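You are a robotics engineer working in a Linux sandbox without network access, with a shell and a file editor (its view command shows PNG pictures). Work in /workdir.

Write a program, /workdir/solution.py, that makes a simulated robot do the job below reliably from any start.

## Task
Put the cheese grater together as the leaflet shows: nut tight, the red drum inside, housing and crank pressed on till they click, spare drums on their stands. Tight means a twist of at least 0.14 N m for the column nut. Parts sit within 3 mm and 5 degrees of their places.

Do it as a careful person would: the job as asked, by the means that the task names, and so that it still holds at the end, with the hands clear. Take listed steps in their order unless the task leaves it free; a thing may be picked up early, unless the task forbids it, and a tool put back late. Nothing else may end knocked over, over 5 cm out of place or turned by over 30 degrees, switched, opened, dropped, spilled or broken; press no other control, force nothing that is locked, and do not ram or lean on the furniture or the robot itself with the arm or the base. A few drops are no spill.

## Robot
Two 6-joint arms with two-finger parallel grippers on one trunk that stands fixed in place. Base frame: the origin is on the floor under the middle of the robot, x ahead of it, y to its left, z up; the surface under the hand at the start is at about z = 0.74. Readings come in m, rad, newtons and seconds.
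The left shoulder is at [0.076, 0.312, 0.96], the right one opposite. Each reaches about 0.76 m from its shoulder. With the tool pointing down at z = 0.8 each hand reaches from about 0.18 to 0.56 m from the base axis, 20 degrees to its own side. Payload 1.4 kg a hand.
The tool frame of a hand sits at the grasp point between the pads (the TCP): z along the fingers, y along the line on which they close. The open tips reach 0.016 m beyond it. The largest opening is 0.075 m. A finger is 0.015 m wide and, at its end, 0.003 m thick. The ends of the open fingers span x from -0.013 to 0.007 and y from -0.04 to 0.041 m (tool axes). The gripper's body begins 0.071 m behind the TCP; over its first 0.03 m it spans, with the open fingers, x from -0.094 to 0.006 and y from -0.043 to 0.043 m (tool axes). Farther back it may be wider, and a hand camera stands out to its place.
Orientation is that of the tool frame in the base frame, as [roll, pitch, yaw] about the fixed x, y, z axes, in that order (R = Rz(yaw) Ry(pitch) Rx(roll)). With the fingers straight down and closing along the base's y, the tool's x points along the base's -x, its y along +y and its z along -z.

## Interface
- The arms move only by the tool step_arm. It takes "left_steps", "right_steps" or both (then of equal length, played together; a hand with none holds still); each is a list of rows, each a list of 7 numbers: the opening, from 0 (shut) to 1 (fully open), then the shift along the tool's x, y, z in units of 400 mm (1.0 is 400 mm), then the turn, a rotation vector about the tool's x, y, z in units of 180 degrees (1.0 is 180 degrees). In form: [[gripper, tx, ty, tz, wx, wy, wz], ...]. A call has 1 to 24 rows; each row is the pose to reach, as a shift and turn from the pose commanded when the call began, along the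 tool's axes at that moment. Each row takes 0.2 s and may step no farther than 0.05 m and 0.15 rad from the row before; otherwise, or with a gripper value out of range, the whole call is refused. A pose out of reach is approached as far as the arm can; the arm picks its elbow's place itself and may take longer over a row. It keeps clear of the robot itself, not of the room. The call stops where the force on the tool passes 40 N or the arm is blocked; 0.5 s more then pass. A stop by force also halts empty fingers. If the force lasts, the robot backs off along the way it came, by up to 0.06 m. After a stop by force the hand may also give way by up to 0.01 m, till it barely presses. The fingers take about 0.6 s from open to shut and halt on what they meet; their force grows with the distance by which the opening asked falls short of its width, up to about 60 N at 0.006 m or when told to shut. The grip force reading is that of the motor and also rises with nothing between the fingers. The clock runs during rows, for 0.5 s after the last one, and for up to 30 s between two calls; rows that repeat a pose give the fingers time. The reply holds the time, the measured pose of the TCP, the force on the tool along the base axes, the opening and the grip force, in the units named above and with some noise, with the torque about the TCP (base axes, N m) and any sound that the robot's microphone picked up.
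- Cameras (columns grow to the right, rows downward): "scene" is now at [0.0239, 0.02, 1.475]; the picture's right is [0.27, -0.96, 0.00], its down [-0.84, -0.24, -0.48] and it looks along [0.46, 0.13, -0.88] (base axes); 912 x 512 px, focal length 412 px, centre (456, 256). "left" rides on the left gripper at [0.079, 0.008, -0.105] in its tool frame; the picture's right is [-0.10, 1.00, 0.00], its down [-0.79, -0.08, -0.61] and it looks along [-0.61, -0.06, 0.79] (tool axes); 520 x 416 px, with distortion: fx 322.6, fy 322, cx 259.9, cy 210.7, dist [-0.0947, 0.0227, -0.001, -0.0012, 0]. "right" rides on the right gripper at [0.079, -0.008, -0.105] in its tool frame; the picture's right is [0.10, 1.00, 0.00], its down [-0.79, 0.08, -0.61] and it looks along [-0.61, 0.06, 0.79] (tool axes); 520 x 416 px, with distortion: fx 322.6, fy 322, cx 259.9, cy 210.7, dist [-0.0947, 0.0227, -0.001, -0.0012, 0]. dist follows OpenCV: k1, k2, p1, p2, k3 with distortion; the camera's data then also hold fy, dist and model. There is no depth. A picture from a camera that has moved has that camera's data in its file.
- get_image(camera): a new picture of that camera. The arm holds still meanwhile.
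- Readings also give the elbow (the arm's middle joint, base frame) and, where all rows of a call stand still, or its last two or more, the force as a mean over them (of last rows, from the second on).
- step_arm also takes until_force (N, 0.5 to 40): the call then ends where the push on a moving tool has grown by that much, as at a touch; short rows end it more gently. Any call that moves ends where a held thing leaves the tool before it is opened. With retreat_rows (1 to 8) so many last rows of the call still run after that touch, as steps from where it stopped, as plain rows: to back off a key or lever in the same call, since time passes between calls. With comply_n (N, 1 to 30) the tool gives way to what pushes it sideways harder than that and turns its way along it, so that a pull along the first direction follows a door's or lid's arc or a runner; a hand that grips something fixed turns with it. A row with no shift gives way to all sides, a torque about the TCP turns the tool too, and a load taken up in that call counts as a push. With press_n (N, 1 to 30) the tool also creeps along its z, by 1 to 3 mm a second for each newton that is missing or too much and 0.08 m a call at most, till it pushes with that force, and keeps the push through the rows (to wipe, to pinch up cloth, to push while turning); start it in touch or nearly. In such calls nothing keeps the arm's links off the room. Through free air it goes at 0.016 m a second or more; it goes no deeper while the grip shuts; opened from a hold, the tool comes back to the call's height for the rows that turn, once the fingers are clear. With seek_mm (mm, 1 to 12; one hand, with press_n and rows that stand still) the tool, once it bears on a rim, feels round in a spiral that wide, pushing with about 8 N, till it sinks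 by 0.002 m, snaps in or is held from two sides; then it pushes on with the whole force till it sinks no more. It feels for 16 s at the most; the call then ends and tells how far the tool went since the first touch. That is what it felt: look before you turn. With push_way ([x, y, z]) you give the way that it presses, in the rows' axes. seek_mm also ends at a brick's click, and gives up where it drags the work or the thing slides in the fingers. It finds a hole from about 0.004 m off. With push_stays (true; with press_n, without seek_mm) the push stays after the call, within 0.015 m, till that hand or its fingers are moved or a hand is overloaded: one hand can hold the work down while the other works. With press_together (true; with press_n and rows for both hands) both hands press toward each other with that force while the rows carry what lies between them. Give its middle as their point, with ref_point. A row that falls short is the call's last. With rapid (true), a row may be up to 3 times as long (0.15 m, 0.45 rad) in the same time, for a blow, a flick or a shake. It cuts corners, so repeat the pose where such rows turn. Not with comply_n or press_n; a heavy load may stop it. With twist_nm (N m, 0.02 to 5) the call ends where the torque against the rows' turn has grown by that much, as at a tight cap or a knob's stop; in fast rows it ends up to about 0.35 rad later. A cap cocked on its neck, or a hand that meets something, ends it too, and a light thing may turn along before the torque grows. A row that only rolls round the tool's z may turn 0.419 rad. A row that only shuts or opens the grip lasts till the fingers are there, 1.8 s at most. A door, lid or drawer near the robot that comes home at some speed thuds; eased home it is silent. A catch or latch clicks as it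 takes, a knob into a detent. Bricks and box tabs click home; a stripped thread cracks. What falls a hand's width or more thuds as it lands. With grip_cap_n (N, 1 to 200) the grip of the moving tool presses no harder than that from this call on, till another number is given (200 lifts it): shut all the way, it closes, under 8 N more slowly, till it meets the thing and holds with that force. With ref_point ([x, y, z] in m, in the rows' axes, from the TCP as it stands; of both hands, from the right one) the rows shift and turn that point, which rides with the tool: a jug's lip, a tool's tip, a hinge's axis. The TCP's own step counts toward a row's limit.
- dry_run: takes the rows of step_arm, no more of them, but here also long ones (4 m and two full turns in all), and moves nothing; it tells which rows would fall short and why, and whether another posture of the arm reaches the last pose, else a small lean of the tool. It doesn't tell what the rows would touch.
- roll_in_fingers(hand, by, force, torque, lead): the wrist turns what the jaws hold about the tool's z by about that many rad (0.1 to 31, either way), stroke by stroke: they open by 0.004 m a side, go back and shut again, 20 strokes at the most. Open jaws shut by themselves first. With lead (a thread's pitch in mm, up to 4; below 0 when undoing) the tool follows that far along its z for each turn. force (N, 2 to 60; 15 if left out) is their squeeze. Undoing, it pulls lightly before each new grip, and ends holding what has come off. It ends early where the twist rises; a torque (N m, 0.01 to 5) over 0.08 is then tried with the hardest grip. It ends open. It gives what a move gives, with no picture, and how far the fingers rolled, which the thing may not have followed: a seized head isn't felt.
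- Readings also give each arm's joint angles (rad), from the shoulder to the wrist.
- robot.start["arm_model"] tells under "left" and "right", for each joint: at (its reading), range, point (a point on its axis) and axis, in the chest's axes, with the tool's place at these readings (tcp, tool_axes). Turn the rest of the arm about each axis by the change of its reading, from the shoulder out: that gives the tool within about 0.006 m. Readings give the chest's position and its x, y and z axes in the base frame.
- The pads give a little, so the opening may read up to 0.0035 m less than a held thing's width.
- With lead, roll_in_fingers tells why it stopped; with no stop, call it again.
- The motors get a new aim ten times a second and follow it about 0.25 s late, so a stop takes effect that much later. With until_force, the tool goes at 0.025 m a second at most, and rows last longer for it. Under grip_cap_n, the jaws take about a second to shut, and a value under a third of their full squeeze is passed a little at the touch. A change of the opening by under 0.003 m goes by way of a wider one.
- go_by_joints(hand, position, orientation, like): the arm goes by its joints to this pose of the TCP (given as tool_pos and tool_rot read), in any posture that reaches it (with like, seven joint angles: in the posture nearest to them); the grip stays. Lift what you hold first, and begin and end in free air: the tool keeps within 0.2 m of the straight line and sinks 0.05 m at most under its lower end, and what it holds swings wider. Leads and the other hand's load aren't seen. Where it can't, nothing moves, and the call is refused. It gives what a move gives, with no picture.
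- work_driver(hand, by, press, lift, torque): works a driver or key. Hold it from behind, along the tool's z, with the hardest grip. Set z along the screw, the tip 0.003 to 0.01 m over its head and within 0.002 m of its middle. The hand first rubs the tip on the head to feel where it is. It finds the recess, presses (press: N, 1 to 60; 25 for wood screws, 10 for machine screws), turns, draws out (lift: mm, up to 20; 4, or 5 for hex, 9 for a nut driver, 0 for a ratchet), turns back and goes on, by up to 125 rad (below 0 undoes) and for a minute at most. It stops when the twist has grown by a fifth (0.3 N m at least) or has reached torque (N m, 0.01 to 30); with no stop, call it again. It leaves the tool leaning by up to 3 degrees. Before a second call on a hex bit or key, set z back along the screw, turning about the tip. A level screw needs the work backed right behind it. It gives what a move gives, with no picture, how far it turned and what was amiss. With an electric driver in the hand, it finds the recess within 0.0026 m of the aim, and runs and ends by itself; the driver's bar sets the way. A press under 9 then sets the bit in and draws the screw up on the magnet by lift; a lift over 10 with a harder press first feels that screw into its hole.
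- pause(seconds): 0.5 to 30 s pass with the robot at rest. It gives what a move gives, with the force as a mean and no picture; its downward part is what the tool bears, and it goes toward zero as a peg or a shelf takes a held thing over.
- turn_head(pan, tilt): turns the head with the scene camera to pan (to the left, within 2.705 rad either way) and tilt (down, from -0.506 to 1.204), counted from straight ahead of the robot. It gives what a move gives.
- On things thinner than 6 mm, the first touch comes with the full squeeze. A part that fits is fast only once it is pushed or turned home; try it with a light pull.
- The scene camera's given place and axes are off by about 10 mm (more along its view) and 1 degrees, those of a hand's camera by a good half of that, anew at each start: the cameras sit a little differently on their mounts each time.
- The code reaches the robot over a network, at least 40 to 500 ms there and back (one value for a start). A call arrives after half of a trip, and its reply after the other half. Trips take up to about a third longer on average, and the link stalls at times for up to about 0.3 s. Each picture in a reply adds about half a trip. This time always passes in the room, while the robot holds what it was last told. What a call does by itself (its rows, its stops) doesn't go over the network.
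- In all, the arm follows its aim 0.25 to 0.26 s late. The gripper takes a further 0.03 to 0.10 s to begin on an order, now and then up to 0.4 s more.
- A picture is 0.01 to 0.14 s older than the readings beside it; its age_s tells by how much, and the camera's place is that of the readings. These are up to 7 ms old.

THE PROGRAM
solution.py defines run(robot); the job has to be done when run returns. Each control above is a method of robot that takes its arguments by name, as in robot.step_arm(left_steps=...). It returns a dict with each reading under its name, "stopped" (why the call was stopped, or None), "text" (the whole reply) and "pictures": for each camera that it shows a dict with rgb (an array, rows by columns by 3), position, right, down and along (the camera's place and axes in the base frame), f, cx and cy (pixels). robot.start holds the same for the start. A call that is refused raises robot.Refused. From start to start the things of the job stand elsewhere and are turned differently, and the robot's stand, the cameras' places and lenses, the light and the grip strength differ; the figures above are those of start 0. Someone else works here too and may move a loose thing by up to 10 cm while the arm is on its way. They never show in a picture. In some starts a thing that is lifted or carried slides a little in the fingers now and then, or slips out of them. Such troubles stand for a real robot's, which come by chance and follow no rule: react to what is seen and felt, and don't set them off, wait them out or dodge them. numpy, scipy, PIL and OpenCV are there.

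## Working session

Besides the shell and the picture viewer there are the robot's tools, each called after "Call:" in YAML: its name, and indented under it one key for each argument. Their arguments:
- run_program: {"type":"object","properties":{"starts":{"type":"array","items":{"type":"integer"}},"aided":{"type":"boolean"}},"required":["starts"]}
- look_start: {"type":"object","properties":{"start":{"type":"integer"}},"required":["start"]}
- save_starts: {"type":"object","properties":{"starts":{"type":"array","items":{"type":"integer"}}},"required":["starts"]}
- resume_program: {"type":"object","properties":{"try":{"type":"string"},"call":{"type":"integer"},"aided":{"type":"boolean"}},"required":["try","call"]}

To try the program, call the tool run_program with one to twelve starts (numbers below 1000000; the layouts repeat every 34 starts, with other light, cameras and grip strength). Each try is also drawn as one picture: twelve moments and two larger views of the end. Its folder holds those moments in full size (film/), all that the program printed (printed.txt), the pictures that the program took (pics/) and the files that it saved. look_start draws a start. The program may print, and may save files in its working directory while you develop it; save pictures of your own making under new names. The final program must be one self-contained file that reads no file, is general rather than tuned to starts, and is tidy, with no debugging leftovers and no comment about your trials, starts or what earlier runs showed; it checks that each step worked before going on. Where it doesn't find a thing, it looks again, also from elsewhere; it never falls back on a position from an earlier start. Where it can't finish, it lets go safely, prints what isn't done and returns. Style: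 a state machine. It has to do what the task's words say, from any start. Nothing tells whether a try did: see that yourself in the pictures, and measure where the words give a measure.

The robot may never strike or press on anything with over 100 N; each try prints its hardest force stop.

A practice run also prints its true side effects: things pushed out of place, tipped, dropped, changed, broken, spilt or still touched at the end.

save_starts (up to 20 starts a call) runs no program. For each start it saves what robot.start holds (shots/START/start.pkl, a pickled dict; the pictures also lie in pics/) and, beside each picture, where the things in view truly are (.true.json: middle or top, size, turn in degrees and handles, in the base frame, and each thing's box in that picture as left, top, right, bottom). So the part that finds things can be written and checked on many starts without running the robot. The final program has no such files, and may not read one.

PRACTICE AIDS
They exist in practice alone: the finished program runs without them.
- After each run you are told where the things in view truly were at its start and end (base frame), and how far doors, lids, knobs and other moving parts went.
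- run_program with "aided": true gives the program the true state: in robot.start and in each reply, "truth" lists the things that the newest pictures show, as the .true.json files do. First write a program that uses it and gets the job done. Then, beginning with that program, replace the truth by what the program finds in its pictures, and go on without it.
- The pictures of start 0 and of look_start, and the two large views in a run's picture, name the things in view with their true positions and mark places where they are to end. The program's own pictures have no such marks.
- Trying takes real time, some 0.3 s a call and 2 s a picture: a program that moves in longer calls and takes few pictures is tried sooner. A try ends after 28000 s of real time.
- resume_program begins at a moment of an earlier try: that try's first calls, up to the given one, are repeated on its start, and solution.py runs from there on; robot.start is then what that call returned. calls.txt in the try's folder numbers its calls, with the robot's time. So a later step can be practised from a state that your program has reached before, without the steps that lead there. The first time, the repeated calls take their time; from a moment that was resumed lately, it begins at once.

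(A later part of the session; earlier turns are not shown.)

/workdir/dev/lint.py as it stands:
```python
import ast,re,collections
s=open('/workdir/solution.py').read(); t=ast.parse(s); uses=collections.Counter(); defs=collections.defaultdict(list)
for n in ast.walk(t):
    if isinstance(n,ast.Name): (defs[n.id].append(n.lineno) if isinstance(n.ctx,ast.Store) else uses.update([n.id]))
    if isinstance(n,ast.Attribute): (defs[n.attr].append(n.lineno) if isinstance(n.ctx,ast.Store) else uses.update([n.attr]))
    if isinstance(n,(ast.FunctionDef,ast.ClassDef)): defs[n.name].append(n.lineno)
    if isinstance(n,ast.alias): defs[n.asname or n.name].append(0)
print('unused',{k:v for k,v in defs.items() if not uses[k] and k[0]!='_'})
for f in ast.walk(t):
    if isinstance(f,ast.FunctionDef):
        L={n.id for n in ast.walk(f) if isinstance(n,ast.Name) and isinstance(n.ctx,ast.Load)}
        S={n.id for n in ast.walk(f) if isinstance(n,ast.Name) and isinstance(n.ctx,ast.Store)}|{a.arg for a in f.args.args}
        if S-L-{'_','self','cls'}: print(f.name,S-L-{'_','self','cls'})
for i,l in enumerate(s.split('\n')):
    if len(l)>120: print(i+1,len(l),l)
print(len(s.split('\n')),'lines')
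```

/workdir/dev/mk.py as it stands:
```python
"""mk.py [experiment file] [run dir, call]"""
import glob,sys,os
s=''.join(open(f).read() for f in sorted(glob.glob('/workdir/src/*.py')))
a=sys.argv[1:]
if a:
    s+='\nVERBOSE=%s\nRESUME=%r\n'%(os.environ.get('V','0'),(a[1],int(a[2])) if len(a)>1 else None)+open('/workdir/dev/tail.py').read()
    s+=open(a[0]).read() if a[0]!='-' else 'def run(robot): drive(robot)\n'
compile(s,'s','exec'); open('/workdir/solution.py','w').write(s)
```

Call:
run_program:
  starts: [215,219,220,221,222,223,224,225,226,227]
  aided: true

```text
start 215: the program ran to its end; ended at 997 s after 402 calls; force stops 0; side effects: none; picture: runs/038_start215/film.png
truly, at the start (base frame, m): grater column middle [0.371, -0.162, 0.795], turned 87.0 degrees; coarse drum middle [0.407, 0.182, 0.784], turned 130.0 degrees; fine drum middle [0.421, -0.006, 0.802], turned 175.0 degrees; medium drum middle [0.412, 0.429, 0.795], turned 121.0 degrees; feed chute middle [0.429, -0.446, 0.779], turned -18.0 degrees; food pusher middle [0.376, 0.279, 0.793], turned 58.0 degrees; catch cup middle [0.615, 0.36, 0.778], turned -61.0 degrees; column nut middle [0.342, -0.094, 0.761], turned 64.0 degrees; grater crank middle [0.399, -0.266, 0.763], turned 0.0 degrees; green napkin middle [0.45, 0.633, 0.76], its own corners [[0.471, 0.618, 0.74], [0.433, 0.512, 0.741], [0.496, 0.593, 0.751], [0.432, 0.776, 0.741]], 18% lying open; grater board middle [0.497, -0.038, 0.759], turned -90.0 degrees; grater base middle [0.552, -0.038, 0.768], turned -90.0 degrees
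truly, at the end (base frame, m): grater column middle [0.555, -0.094, 0.809], turned -91.0 degrees; coarse drum middle [0.514, -0.098, 0.883], turned 178.0 degrees; fine drum middle [0.594, 0.058, 0.816], turned 139.0 degrees; medium drum middle [0.595, -0.014, 0.816], turned 82.0 degrees; feed chute middle [0.515, -0.093, 0.946], turned 89.0 degrees; food pusher middle [0.514, -0.093, 0.955], turned 89.0 degrees; catch cup middle [0.514, -0.013, 0.792], turned -116.0 degrees; column nut middle [0.596, -0.094, 0.781], turned -158.0 degrees; grater housing middle [0.514, -0.096, 0.881], turned -91.0 degrees; grater crank middle [0.509, -0.162, 0.857], turned -179.0 degrees

start 219: the program ran to its end; ended at 815 s after 341 calls; force stops 0; side effects: none; picture: runs/038_start219/film.png
truly, at the start (base frame, m): grater column middle [0.285, -0.008, 0.795], turned -135.0 degrees; coarse drum middle [0.307, 0.232, 0.784], turned 145.0 degrees; fine drum middle [0.452, 0.194, 0.802], turned -15.0 degrees; medium drum middle [0.379, 0.549, 0.767], turned -177.0 degrees; feed chute middle [0.3, -0.445, 0.774], turned -120.0 degrees; food pusher middle [0.295, 0.106, 0.793], turned 27.0 degrees; catch cup middle [0.473, 0.399, 0.778], turned 85.0 degrees; column nut middle [0.459, -0.378, 0.761], turned -23.0 degrees; grater housing middle [0.305, -0.134, 0.801], turned 87.0 degrees; grater crank middle [0.299, -0.216, 0.763], turned 0.0 degrees; grater board middle [0.397, 0.012, 0.759], turned -90.0 degrees; grater base middle [0.452, 0.012, 0.768], turned -90.0 degrees
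truly, at the end (base frame, m): grater column middle [0.454, -0.043, 0.809], turned -91.0 degrees; coarse drum middle [0.413, -0.047, 0.883], turned 179.0 degrees; fine drum middle [0.495, 0.106, 0.816], turned -51.0 degrees; medium drum middle [0.493, 0.037, 0.816], turned 151.0 degrees; feed chute middle [0.413, -0.043, 0.946], turned 88.0 degrees; food pusher middle [0.413, -0.043, 0.955], turned 89.0 degrees; catch cup middle [0.413, 0.037, 0.792], turned 56.0 degrees; column nut middle [0.495, -0.044, 0.781], turned 120.0 degrees; grater housing middle [0.413, -0.046, 0.881], turned -91.0 degrees; grater crank middle [0.415, -0.111, 0.856], turned -3.0 degrees; green napkin middle [0.36, 0.679, 0.757], its own corners [[0.383, 0.666, 0.741], [0.348, 0.563, 0.741], [0.416, 0.648, 0.756], [0.319, 0.82, 0.741]], 18% lying open

start 220: the program ran to its end; ended at 799 s after 353 calls; force stops 0; side effects: none; picture: runs/038_start220/film.png
truly, at the start (base frame, m): grater column middle [0.372, -0.185, 0.795], turned -124.0 degrees; coarse drum middle [0.257, 0.282, 0.784], turned 81.0 degrees; fine drum middle [0.447, 0.462, 0.802], turned 173.0 degrees; medium drum middle [0.262, 0.154, 0.802], turned 19.0 degrees; feed chute middle [0.258, -0.358, 0.779], turned 130.0 degrees; food pusher middle [0.24, 0.527, 0.781], turned 126.0 degrees; catch cup middle [0.454, 0.315, 0.778], turned -162.0 degrees; column nut middle [0.208, -0.263, 0.761], turned -51.0 degrees; grater housing middle [0.253, -0.073, 0.801], turned 28.0 degrees; grater crank middle [0.249, -0.166, 0.763], turned 0.0 degrees; grater board middle [0.347, 0.062, 0.759], turned -90.0 degrees; grater base middle [0.402, 0.062, 0.768], turned -90.0 degrees; grater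 leaflet middle [0.673, 0.016, 0.873], turned -100.0 degrees
truly, at the end (base frame, m): grater column middle [0.408, 0.007, 0.809], turned -90.0 degrees; coarse drum middle [0.367, 0.003, 0.883], turned 179.0 degrees; fine drum middle [0.446, 0.159, 0.816], turned 139.0 degrees; medium drum middle [0.447, 0.088, 0.816], turned -22.0 degrees; feed chute middle [0.367, 0.008, 0.946], turned 89.0 degrees; food pusher middle [0.367, 0.008, 0.955], turned 88.0 degrees; catch cup middle [0.366, 0.086, 0.792], turned 180.0 degrees; column nut middle [0.449, 0.007, 0.781], turned 9.0 degrees; grater housing middle [0.367, 0.004, 0.881], turned -90.0 degrees; grater crank middle [0.369, -0.061, 0.856], turned -4.0 degrees; green napkin middle [0.3, 0.733, 0.76], its own corners [[0.321, 0.718, 0.74], [0.283, 0.612, 0.741], [0.346, 0.693, 0.751], [0.282, 0.877, 0.741]], 18% lying open

start 221: the program ran to its end; ended at 811 s after 331 calls; force stops 0; side effects: none; picture: runs/038_start221/film.png
truly, at the start (base frame, m): grater column middle [0.439, -0.267, 0.795], turned 179.0 degrees; coarse drum middle [0.357, 0.232, 0.784], turned 7.0 degrees; fine drum middle [0.454, 0.223, 0.802], turned 126.0 degrees; medium drum middle [0.547, 0.349, 0.802], turned 59.0 degrees; feed chute middle [0.476, -0.388, 0.779], turned 155.0 degrees; food pusher middle [0.301, 0.369, 0.793], turned -54.0 degrees; catch cup middle [0.353, 0.465, 0.772], turned 148.0 degrees; column nut middle [0.321, 0.121, 0.761], turned -179.0 degrees; grater housing middle [0.534, -0.229, 0.801], turned -151.0 degrees; grater crank middle [0.349, -0.216, 0.763], turned 0.0 degrees; grater board middle [0.447, 0.012, 0.759], turned -90.0 degrees; grater base middle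 [0.502, 0.012, 0.768], turned -90.0 degrees; green napkin middle [0.4, 0.683, 0.76], its own corners [[0.421, 0.668, 0.74], [0.383, 0.562, 0.741], [0.446, 0.643, 0.751], [0.382, 0.827, 0.741]], 18% lying open
truly, at the end (base frame, m): grater column middle [0.506, -0.044, 0.809], turned -91.0 degrees; coarse drum middle [0.465, -0.048, 0.883], turned 179.0 degrees; fine drum middle [0.546, 0.105, 0.816], turned 135.0 degrees; medium drum middle [0.545, 0.037, 0.816], turned 17.0 degrees; feed chute middle [0.465, -0.044, 0.946], turned 88.0 degrees; food pusher middle [0.465, -0.043, 0.955], turned -92.0 degrees; catch cup middle [0.465, 0.035, 0.792], turned -28.0 degrees; column nut middle [0.546, -0.045, 0.781], turned -133.0 degrees; grater housing middle [0.465, -0.046, 0.881], turned -91.0 degrees; grater crank middle [0.464, -0.112, 0.856], turned -11.0 degrees

start 222: the program ran to its end; ended at 875 s after 376 calls; force stops 0; side effects: none; picture: runs/038_start222/film.png
truly, at the start (base frame, m): grater column middle [0.389, -0.05, 0.795], turned -47.0 degrees; coarse drum middle [0.407, 0.182, 0.784], turned 66.0 degrees; fine drum middle [0.604, 0.143, 0.802], turned -161.0 degrees; medium drum middle [0.575, 0.282, 0.802], turned 158.0 degrees; feed chute middle [0.388, -0.454, 0.779], turned -45.0 degrees; food pusher middle [0.334, 0.074, 0.793], turned 23.0 degrees; catch cup middle [0.497, 0.419, 0.766], turned 172.0 degrees; column nut middle [0.313, 0.151, 0.749], turned -100.0 degrees; grater housing middle [0.508, -0.387, 0.801], turned 12.0 degrees; grater crank middle [0.399, -0.266, 0.763], turned 0.0 degrees; green napkin middle [0.45, 0.633, 0.76], its own corners [[0.471, 0.618, 0.74], [0.433, 0.512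, 0.741], [0.496, 0.593, 0.751], [0.432, 0.776, 0.741]], 18% lying open; grater board middle [0.497, -0.038, 0.759], turned -90.0 degrees; grater base middle [0.552, -0.038, 0.768], turned -90.0 degrees
truly, at the end (base frame, m): grater column middle [0.557, -0.094, 0.809], turned -90.0 degrees; coarse drum middle [0.515, -0.099, 0.883], turned 179.0 degrees; fine drum middle [0.595, 0.056, 0.816], turned 164.0 degrees; medium drum middle [0.595, -0.013, 0.816], turned -165.0 degrees; feed chute middle [0.516, -0.093, 0.946], turned -91.0 degrees; food pusher middle [0.516, -0.093, 0.955], turned -91.0 degrees; catch cup middle [0.515, -0.014, 0.792], turned 128.0 degrees; column nut middle [0.597, -0.094, 0.781], turned 149.0 degrees; grater housing middle [0.516, -0.096, 0.881], turned -91.0 degrees; grater crank middle [0.518, -0.163, 0.857], turned -5.0 degrees

start 223: the program ran to its end; ended at 811 s after 335 calls; force stops 0; side effects: none; picture: runs/038_start223/film.png
truly, at the start (base frame, m): grater column middle [0.411, -0.501, 0.795], turned 154.0 degrees; coarse drum middle [0.307, 0.132, 0.784], turned 0.0 degrees; fine drum middle [0.487, 0.112, 0.802], turned -90.0 degrees; medium drum middle [0.515, 0.252, 0.802], turned -114.0 degrees; feed chute middle [0.254, -0.486, 0.779], turned 113.0 degrees; food pusher middle [0.387, 0.155, 0.793], turned 160.0 degrees; catch cup middle [0.419, 0.297, 0.778], turned 93.0 degrees; column nut middle [0.272, -0.057, 0.761], turned 119.0 degrees; grater housing middle [0.597, -0.298, 0.777], turned -30.0 degrees; grater crank middle [0.299, -0.316, 0.763], turned 0.0 degrees; green napkin middle [0.349, 0.583, 0.76], its own corners [[0.371, 0.568, 0.74], [0.333, 0.463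, 0.741], [0.396, 0.543, 0.751], [0.332, 0.727, 0.741]], 18% lying open; grater board middle [0.397, -0.088, 0.759], turned -90.0 degrees; grater base middle [0.452, -0.088, 0.768], turned -90.0 degrees; red striped towel middle [0.605, 0.532, 0.759], its own corners [[0.579, 0.619, 0.753], [0.514, 0.499, 0.741], [0.592, 0.423, 0.742], [0.778, 0.572, 0.742]], 31% lying open
truly, at the end (base frame, m): grater column middle [0.457, -0.143, 0.809], turned -90.0 degrees; coarse drum middle [0.416, -0.147, 0.883], turned 179.0 degrees; fine drum middle [0.495, 0.007, 0.816], turned -67.0 degrees; medium drum middle [0.496, -0.062, 0.816], turned 93.0 degrees; feed chute middle [0.416, -0.142, 0.946], turned 89.0 degrees; food pusher middle [0.416, -0.142, 0.955], turned 89.0 degrees; catch cup middle [0.416, -0.063, 0.792], turned 6.0 degrees; column nut middle [0.498, -0.143, 0.781], turned -102.0 degrees; grater housing middle [0.416, -0.145, 0.881], turned -91.0 degrees; grater crank middle [0.42, -0.211, 0.857], turned -4.0 degrees; green napkin middle [0.349, 0.583, 0.76], its own corners [[0.371, 0.568, 0.74], [0.333, 0.463, 0.741], [0.396, 0.543, 0.751], [0.332, 0.727, 0.741]], 18% lying open

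start 224: the program ran to its end; ended at 763 s after 358 calls; force stops 0; side effects: none; picture: runs/038_start224/film.png
truly, at the start (base frame, m): grater column middle [0.426, -0.228, 0.795], turned -104.0 degrees; coarse drum middle [0.307, 0.182, 0.784], turned 81.0 degrees; fine drum middle [0.513, 0.165, 0.802], turned 136.0 degrees; medium drum middle [0.52, 0.291, 0.802], turned 96.0 degrees; feed chute middle [0.304, -0.057, 0.779], turned -156.0 degrees; food pusher middle [0.264, 0.385, 0.793], turned -52.0 degrees; catch cup middle [0.349, 0.332, 0.778], turned -74.0 degrees; column nut middle [0.453, -0.415, 0.761], turned 82.0 degrees; grater housing middle [0.258, -0.374, 0.801], turned 54.0 degrees; grater crank middle [0.3, -0.266, 0.763], turned 0.0 degrees; grater board middle [0.397, -0.038, 0.759], turned -90.0 degrees; grater base middle [0.452, -0.038, 0.768], turned -90.0 degrees; green napkin middle [0.349, 0.633, 0.76], its own corners [[0.371, 0.618, 0.74], [0.333, 0.513, 0.741], [0.396, 0.593, 0.751], [0.332, 0.777, 0.741]], 18% lying open; grater leaflet middle [0.714, -0.066, 0.873], turned -96.0 degrees; red striped towel middle [0.605, 0.582, 0.759], its own corners [[0.579, 0.669, 0.753], [0.514, 0.549, 0.741], [0.592, 0.473, 0.742], [0.778, 0.622, 0.742]], 31% lying open
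truly, at the end (base frame, m): grater column middle [0.457, -0.093, 0.809], turned -90.0 degrees; coarse drum middle [0.416, -0.098, 0.883], turned 180.0 degrees; fine drum middle [0.496, 0.058, 0.816], turned 123.0 degrees; medium drum middle [0.496, -0.011, 0.816], turned 101.0 degrees; feed chute middle [0.416, -0.092, 0.946], turned 89.0 degrees; food pusher middle [0.416, -0.092, 0.955], turned -90.0 degrees; catch cup middle [0.416, -0.012, 0.792], turned -100.0 degrees; column nut middle [0.498, -0.092, 0.781], turned 90.0 degrees; grater housing middle [0.416, -0.095, 0.881], turned -90.0 degrees; grater crank middle [0.413, -0.161, 0.856], turned -178.0 degrees; green napkin middle [0.349, 0.633, 0.76], its own corners [[0.371, 0.618, 0.74], [0.333, 0.513, 0.741], [0.396, 0.593, 0.751], [0.332, 0.777, 0.741]], 18% lying open

start 225: the program ran to its end; ended at 783 s after 328 calls; force stops 0; side effects: none; picture: runs/038_start225/film.png
truly, at the start (base frame, m): grater column middle [0.458, -0.283, 0.795], turned -90.0 degrees; coarse drum middle [0.307, 0.132, 0.784], turned 11.0 degrees; fine drum middle [0.507, 0.19, 0.802], turned -16.0 degrees; medium drum middle [0.274, 0.252, 0.802], turned -107.0 degrees; feed chute middle [0.287, -0.538, 0.775], turned 119.0 degrees; food pusher middle [0.293, -0.063, 0.793], turned -169.0 degrees; catch cup middle [0.459, 0.324, 0.778], turned -147.0 degrees; column nut middle [0.38, 0.118, 0.761], turned 133.0 degrees; grater housing middle [0.471, -0.504, 0.801], turned 105.0 degrees; grater crank middle [0.299, -0.316, 0.763], turned 0.0 degrees; grater board middle [0.397, -0.088, 0.759], turned -90.0 degrees; green napkin middle [0.349, 0.583, 0.76], its own corners [[0.371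, 0.568, 0.74], [0.333, 0.462, 0.741], [0.396, 0.543, 0.751], [0.332, 0.727, 0.741]], 18% lying open; grater base middle [0.452, -0.088, 0.768], turned -90.0 degrees; red striped towel middle [0.605, 0.532, 0.759], its own corners [[0.58, 0.619, 0.753], [0.514, 0.499, 0.741], [0.592, 0.423, 0.742], [0.778, 0.571, 0.742]], 31% lying open
truly, at the end (base frame, m): grater column middle [0.457, -0.143, 0.809], turned -91.0 degrees; coarse drum middle [0.416, -0.147, 0.883], turned 179.0 degrees; fine drum middle [0.496, 0.008, 0.816], turned -24.0 degrees; medium drum middle [0.495, -0.062, 0.816], turned -118.0 degrees; feed chute middle [0.416, -0.142, 0.946], turned -91.0 degrees; food pusher middle [0.416, -0.142, 0.955], turned -93.0 degrees; catch cup middle [0.415, -0.063, 0.792], turned -149.0 degrees; column nut middle [0.498, -0.143, 0.781], turned -53.0 degrees; grater housing middle [0.416, -0.145, 0.881], turned -90.0 degrees; grater crank middle [0.42, -0.211, 0.857], turned -3.0 degrees; green napkin middle [0.349, 0.583, 0.76], its own corners [[0.371, 0.568, 0.74], [0.333, 0.462, 0.741], [0.396, 0.543, 0.751], [0.332, 0.727, 0.741]], 18% lying open

start 226: the program ran to its end; ended at 820 s after 318 calls; force stops 0; side effects: none; picture: runs/038_start226/film.png
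truly, at the start (base frame, m): grater column middle [0.458, -0.233, 0.795], turned -90.0 degrees; coarse drum middle [0.307, 0.182, 0.784], turned 54.0 degrees; fine drum middle [0.301, -0.072, 0.802], turned 52.0 degrees; medium drum middle [0.426, 0.254, 0.802], turned -81.0 degrees; feed chute middle [0.26, -0.345, 0.779], turned -76.0 degrees; food pusher middle [0.344, 0.356, 0.793], turned 144.0 degrees; catch cup middle [0.212, 0.244, 0.772], turned -78.0 degrees; column nut middle [0.271, 0.014, 0.761], turned 163.0 degrees; grater housing middle [0.464, -0.391, 0.801], turned -144.0 degrees; grater crank middle [0.299, -0.266, 0.763], turned 0.0 degrees; grater board middle [0.397, -0.038, 0.759], turned -90.0 degrees; grater base middle [0.452, -0.038, 0.768], turned -90.0 degrees
truly, at the end (base frame, m): grater column middle [0.457, -0.093, 0.809], turned -90.0 degrees; coarse drum middle [0.416, -0.097, 0.883], turned 179.0 degrees; fine drum middle [0.496, 0.057, 0.816], turned 11.0 degrees; medium drum middle [0.496, -0.013, 0.816], turned -51.0 degrees; feed chute middle [0.416, -0.092, 0.946], turned -91.0 degrees; food pusher middle [0.416, -0.093, 0.955], turned 89.0 degrees; catch cup middle [0.416, -0.015, 0.792], turned 93.0 degrees; grater housing middle [0.416, -0.096, 0.881], turned -90.0 degrees; grater crank middle [0.42, -0.161, 0.857], turned -3.0 degrees; green napkin middle [0.35, 0.633, 0.76], its own corners [[0.371, 0.618, 0.74], [0.333, 0.512, 0.741], [0.396, 0.593, 0.751], [0.332, 0.777, 0.741]], 18% lying open

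start 227: the program ran to its end; ended at 741 s after 325 calls; force stops 0; side effects: none; picture: runs/038_start227/film.png
truly, at the start (base frame, m): grater column middle [0.408, -0.083, 0.795], turned -90.0 degrees; coarse drum middle [0.257, 0.332, 0.784], turned 12.0 degrees; fine drum middle [0.204, 0.462, 0.802], turned -101.0 degrees; medium drum middle [0.353, 0.378, 0.802], turned -118.0 degrees; feed chute middle [0.242, -0.331, 0.777], turned 57.0 degrees; food pusher middle [0.242, 0.241, 0.793], turned 98.0 degrees; catch cup middle [0.418, 0.534, 0.778], turned 45.0 degrees; column nut middle [0.24, 0.157, 0.761], turned 34.0 degrees; grater housing middle [0.397, -0.208, 0.801], turned -147.0 degrees; grater crank middle [0.249, -0.116, 0.763], turned 0.0 degrees; grater board middle [0.347, 0.112, 0.759], turned -90.0 degrees; grater base middle [0.402, 0.112, 0.768], turned -90.0 degrees
truly, at the end (base frame, m): grater column middle [0.408, 0.057, 0.809], turned -90.0 degrees; coarse drum middle [0.367, 0.053, 0.883], turned 180.0 degrees; fine drum middle [0.446, 0.208, 0.816], turned 169.0 degrees; medium drum middle [0.447, 0.139, 0.816], turned -150.0 degrees; feed chute middle [0.367, 0.057, 0.946], turned 91.0 degrees; food pusher middle [0.367, 0.057, 0.955], turned 92.0 degrees; catch cup middle [0.366, 0.137, 0.792], turned 16.0 degrees; column nut middle [0.449, 0.058, 0.781], turned -13.0 degrees; grater housing middle [0.367, 0.054, 0.881], turned -90.0 degrees; grater crank middle [0.37, -0.011, 0.857], turned -6.0 degrees; green napkin middle [0.3, 0.783, 0.76], its own corners [[0.321, 0.768, 0.74], [0.283, 0.662, 0.741], [0.346, 0.743, 0.751], [0.282, 0.927, 0.741]], 18% lying open
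```

```bash
cd /workdir; python3 dev/sum.py
```

```text
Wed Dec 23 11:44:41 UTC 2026
#### 038_start215
 #0 | COL#23 r20 (2.2,2.7) d6 | NUT#62 r29 (0.9,2.0) d2 | GRE#185 l30 (1.1,0.4) d1 | BLU#203 l50 (1.3,0.3) d1 | HOU#222 r40 <snap> (0.7,1.5) d4 | RED#254 l1* l27 (1.8,0.3) d6 | CRA#300 r2 <snap> (1.7,4.1) (0.4,2.1) d1 | CHU#334 r30 (1.1,0.8) d1 | PUS#353 r70 (1.5,1.3) d6 | CUP#380 l40 (1.9,0.4) d1 | #398 [#401 The grater is assembled.] t= 995
#### 038_start219
 #0 | COL#24 r0 (0.3,0.5) d2 | NUT#42 r4 (0.3,0.7) d1 | GRE#127 l0 (1.0,0.4) d1 | BLU#145 l36 (0.6,0.1) d2 | HOU#166 r0* r20 <snap> (1.2,1.7) d2 | RED#205 l29 (1.1,0.7) d5 | CRA#232 r1 <snap> (2.7,0.7) (1.8,0.8) d1 | CHU#267 r34 [#270 the chute is not where it was.] search r21 (1.2,0.7) d1 | PUS#296 l70 (2.6,3.2) d6 | CUP#320 l40 (1.1,0.5) d1 | #337 [#340 The grater is assembled.] t= 813
#### 038_start220
 #0 | COL#25 r0 (0.3,0.4) d3 | NUT#46 r16 (0.6,3.8) d1 | GRE#130 l1 (1.5,0.3) d1 | BLU#149 l0 (1.1,0.3) d1 | HOU#166 l20 <snap> (0.5,0.9) d2 | RED#191 l20 (2.9,0.8) (0.6,0.6) d6 | CRA#221 r9* r1 <snap> (1.0,0.1) d1 | CHU#273 r2* r21 (2.5,1.2) d1 | PUS#307 l28 (1.1,1.7) d6 | CUP#332 l40 (1.2,0.4) d1 | #349 [#352 The grater is assembled.] t= 796
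#### 038_start221
 #0 | COL#24 r10 (2.0,0.7) d2 | NUT#46 r19 (0.6,2.0) d1 | GRE#136 l19 (0.8,0.5) d1 | BLU#156 l29 (0.4,0.6) d1 | HOU#175 r30 <snap> (1.4,2.2) d2 | RED#197 l30 (2.5,0.6) d5 | CRA#226 r1 <snap> (1.8,0.5) d1 | CHU#259 r29 (1.3,1.0) d1 | PUS#279 r70 (2.0,0.5) d6 | CUP#307 l23 (1.5,0.6) d1 | #327 [#330 The grater is assembled.] t= 808
#### 038_start222
 #0 | COL#24 r20 r10 (0.7,0.7) d2 | NUT#62 r20 (1.5,2.6) d4 | GRE#173 l40 (0.6,0.2) d1 | BLU#191 l60 (2.5,0.3) d1 | HOU#209 r10* r30 <snap> (1.1,1.6) d2 | RED#246 l29 (1.2,0.7) d5 | CRA#275 r2 <snap> (1.2,2.0) d1 | CHU#309 r29 (1.1,0.7) d1 | PUS#328 r69 (0.8,3.7) d6 | CUP#353 l40 (0.7,0.5) d1 | #372 [#375 The grater is assembled.] t= 873
#### 038_start223
 #0 | COL#24 r0 (0.4,0.4) d2 | NUT#42 r2 (0.3,0.5) d1 | GRE#125 l20 (0.5,0.3) d1 | BLU#145 l30 (0.5,0.2) d1 | HOU#164 r41* r20 <snap> (1.3,0.4) d2 | RED#206 l30 (1.1,0.4) d6 | CRA#234 r1 <snap> (1.2,1.0) d1 | CHU#266 r19 (1.1,0.6) d1 | PUS#285 r30 (1.4,1.3) d5 | CUP#309 l40 (1.8,0.3) d1 | #331 [#334 The grater is assembled.] t= 808
#### 038_start224
 #0 | COL#24 r0 (0.4,0.4) d2 | NUT#44 r1 <stop#53> [#50 stopped in row 24 (right hand): the held thing left the tool.] search r0 (0.3,0.5) d1 | GRE#146 l10 (1.3,0.3) d1 | BLU#167 l19 (0.9,0.1) d1 | HOU#186 r11 <snap> (1.0,1.3) d2 | RED#212 l29 (2.1,0.5) d8 | CRA#253 r1 <snap> (1.4,1.3) d1 | CHU#286 r20 (1.0,1.0) d1 | PUS#305 l49 (2.1,1.3) d7 | CUP#333 l40 (1.4,0.5) d1 | #354 [#357 The grater is assembled.] t= 761
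#### 038_start225
 #0 | COL#24 r0 (0.4,0.4) d2 | NUT#42 r9 (0.3,0.4) d1 | GRE#131 l20 (0.3,0.0) d1 | BLU#149 search r31 (1.3,0.2) d1 | HOU#173 r12 <snap> (0.9,2.0) d1 | RED#195 l30 (2.2,0.4) d5 | CRA#223 search r2 <snap> (1.4,0.4) d1 | CHU#262 r18 (1.1,1.0) d1 | PUS#280 r20 (1.6,1.7) d6 | CUP#302 l40 (1.4,0.4) d1 | #324 [#327 The grater is assembled.] t= 781
#### 038_start226
 #0 | COL#24 r0 (0.3,0.4) d2 | NUT#44 r3 (0.4,0.4) d1 | GRE#131 l0 (0.5,0.3) d1 | BLU#149 l20 (0.6,0.2) d1 | HOU#166 r20 <snap> (0.3,1.6) d2 | RED#188 l30 (1.5,0.1) d5 | CRA#216 r1 <snap> (1.8,1.5) d1 | CHU#250 r19 (0.8,0.7) d1 | PUS#268 l70 (3.1,1.1) (2.5,0.8) d6 | CUP#293 r25 (1.9,0.2) d1 | #313 [#317 The grater is assembled.] t= 818
#### 038_start227
 #0 | COL#23 r10 (0.7,0.6) d2 | NUT#41 l2 (0.3,0.2) d1 | GRE#124 l1 (0.3,0.2) d1 | BLU#141 l0 (1.3,0.4) d1 | HOU#158 r19 <snap> (0.9,1.8) d2 | RED#180 l20 (1.1,0.2) d6 | CRA#210 r10* r3 <snap> (0.4,1.0) d1 | CHU#259 r34 (1.9,0.6) d1 | PUS#280 l20 (2.1,0.8) d6 | CUP#303 l40 (1.1,0.4) d1 | #321 [#324 The grater is assembled.] t= 739
```

```bash
cd /workdir && python3 dev/mk.py && python3 dev/lint.py; wc -l solution.py; ls runs | tail -5
```

```text
unused {}
2630 lines
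2629 solution.py
038_start223
038_start224
038_start225
038_start226
038_start227
```

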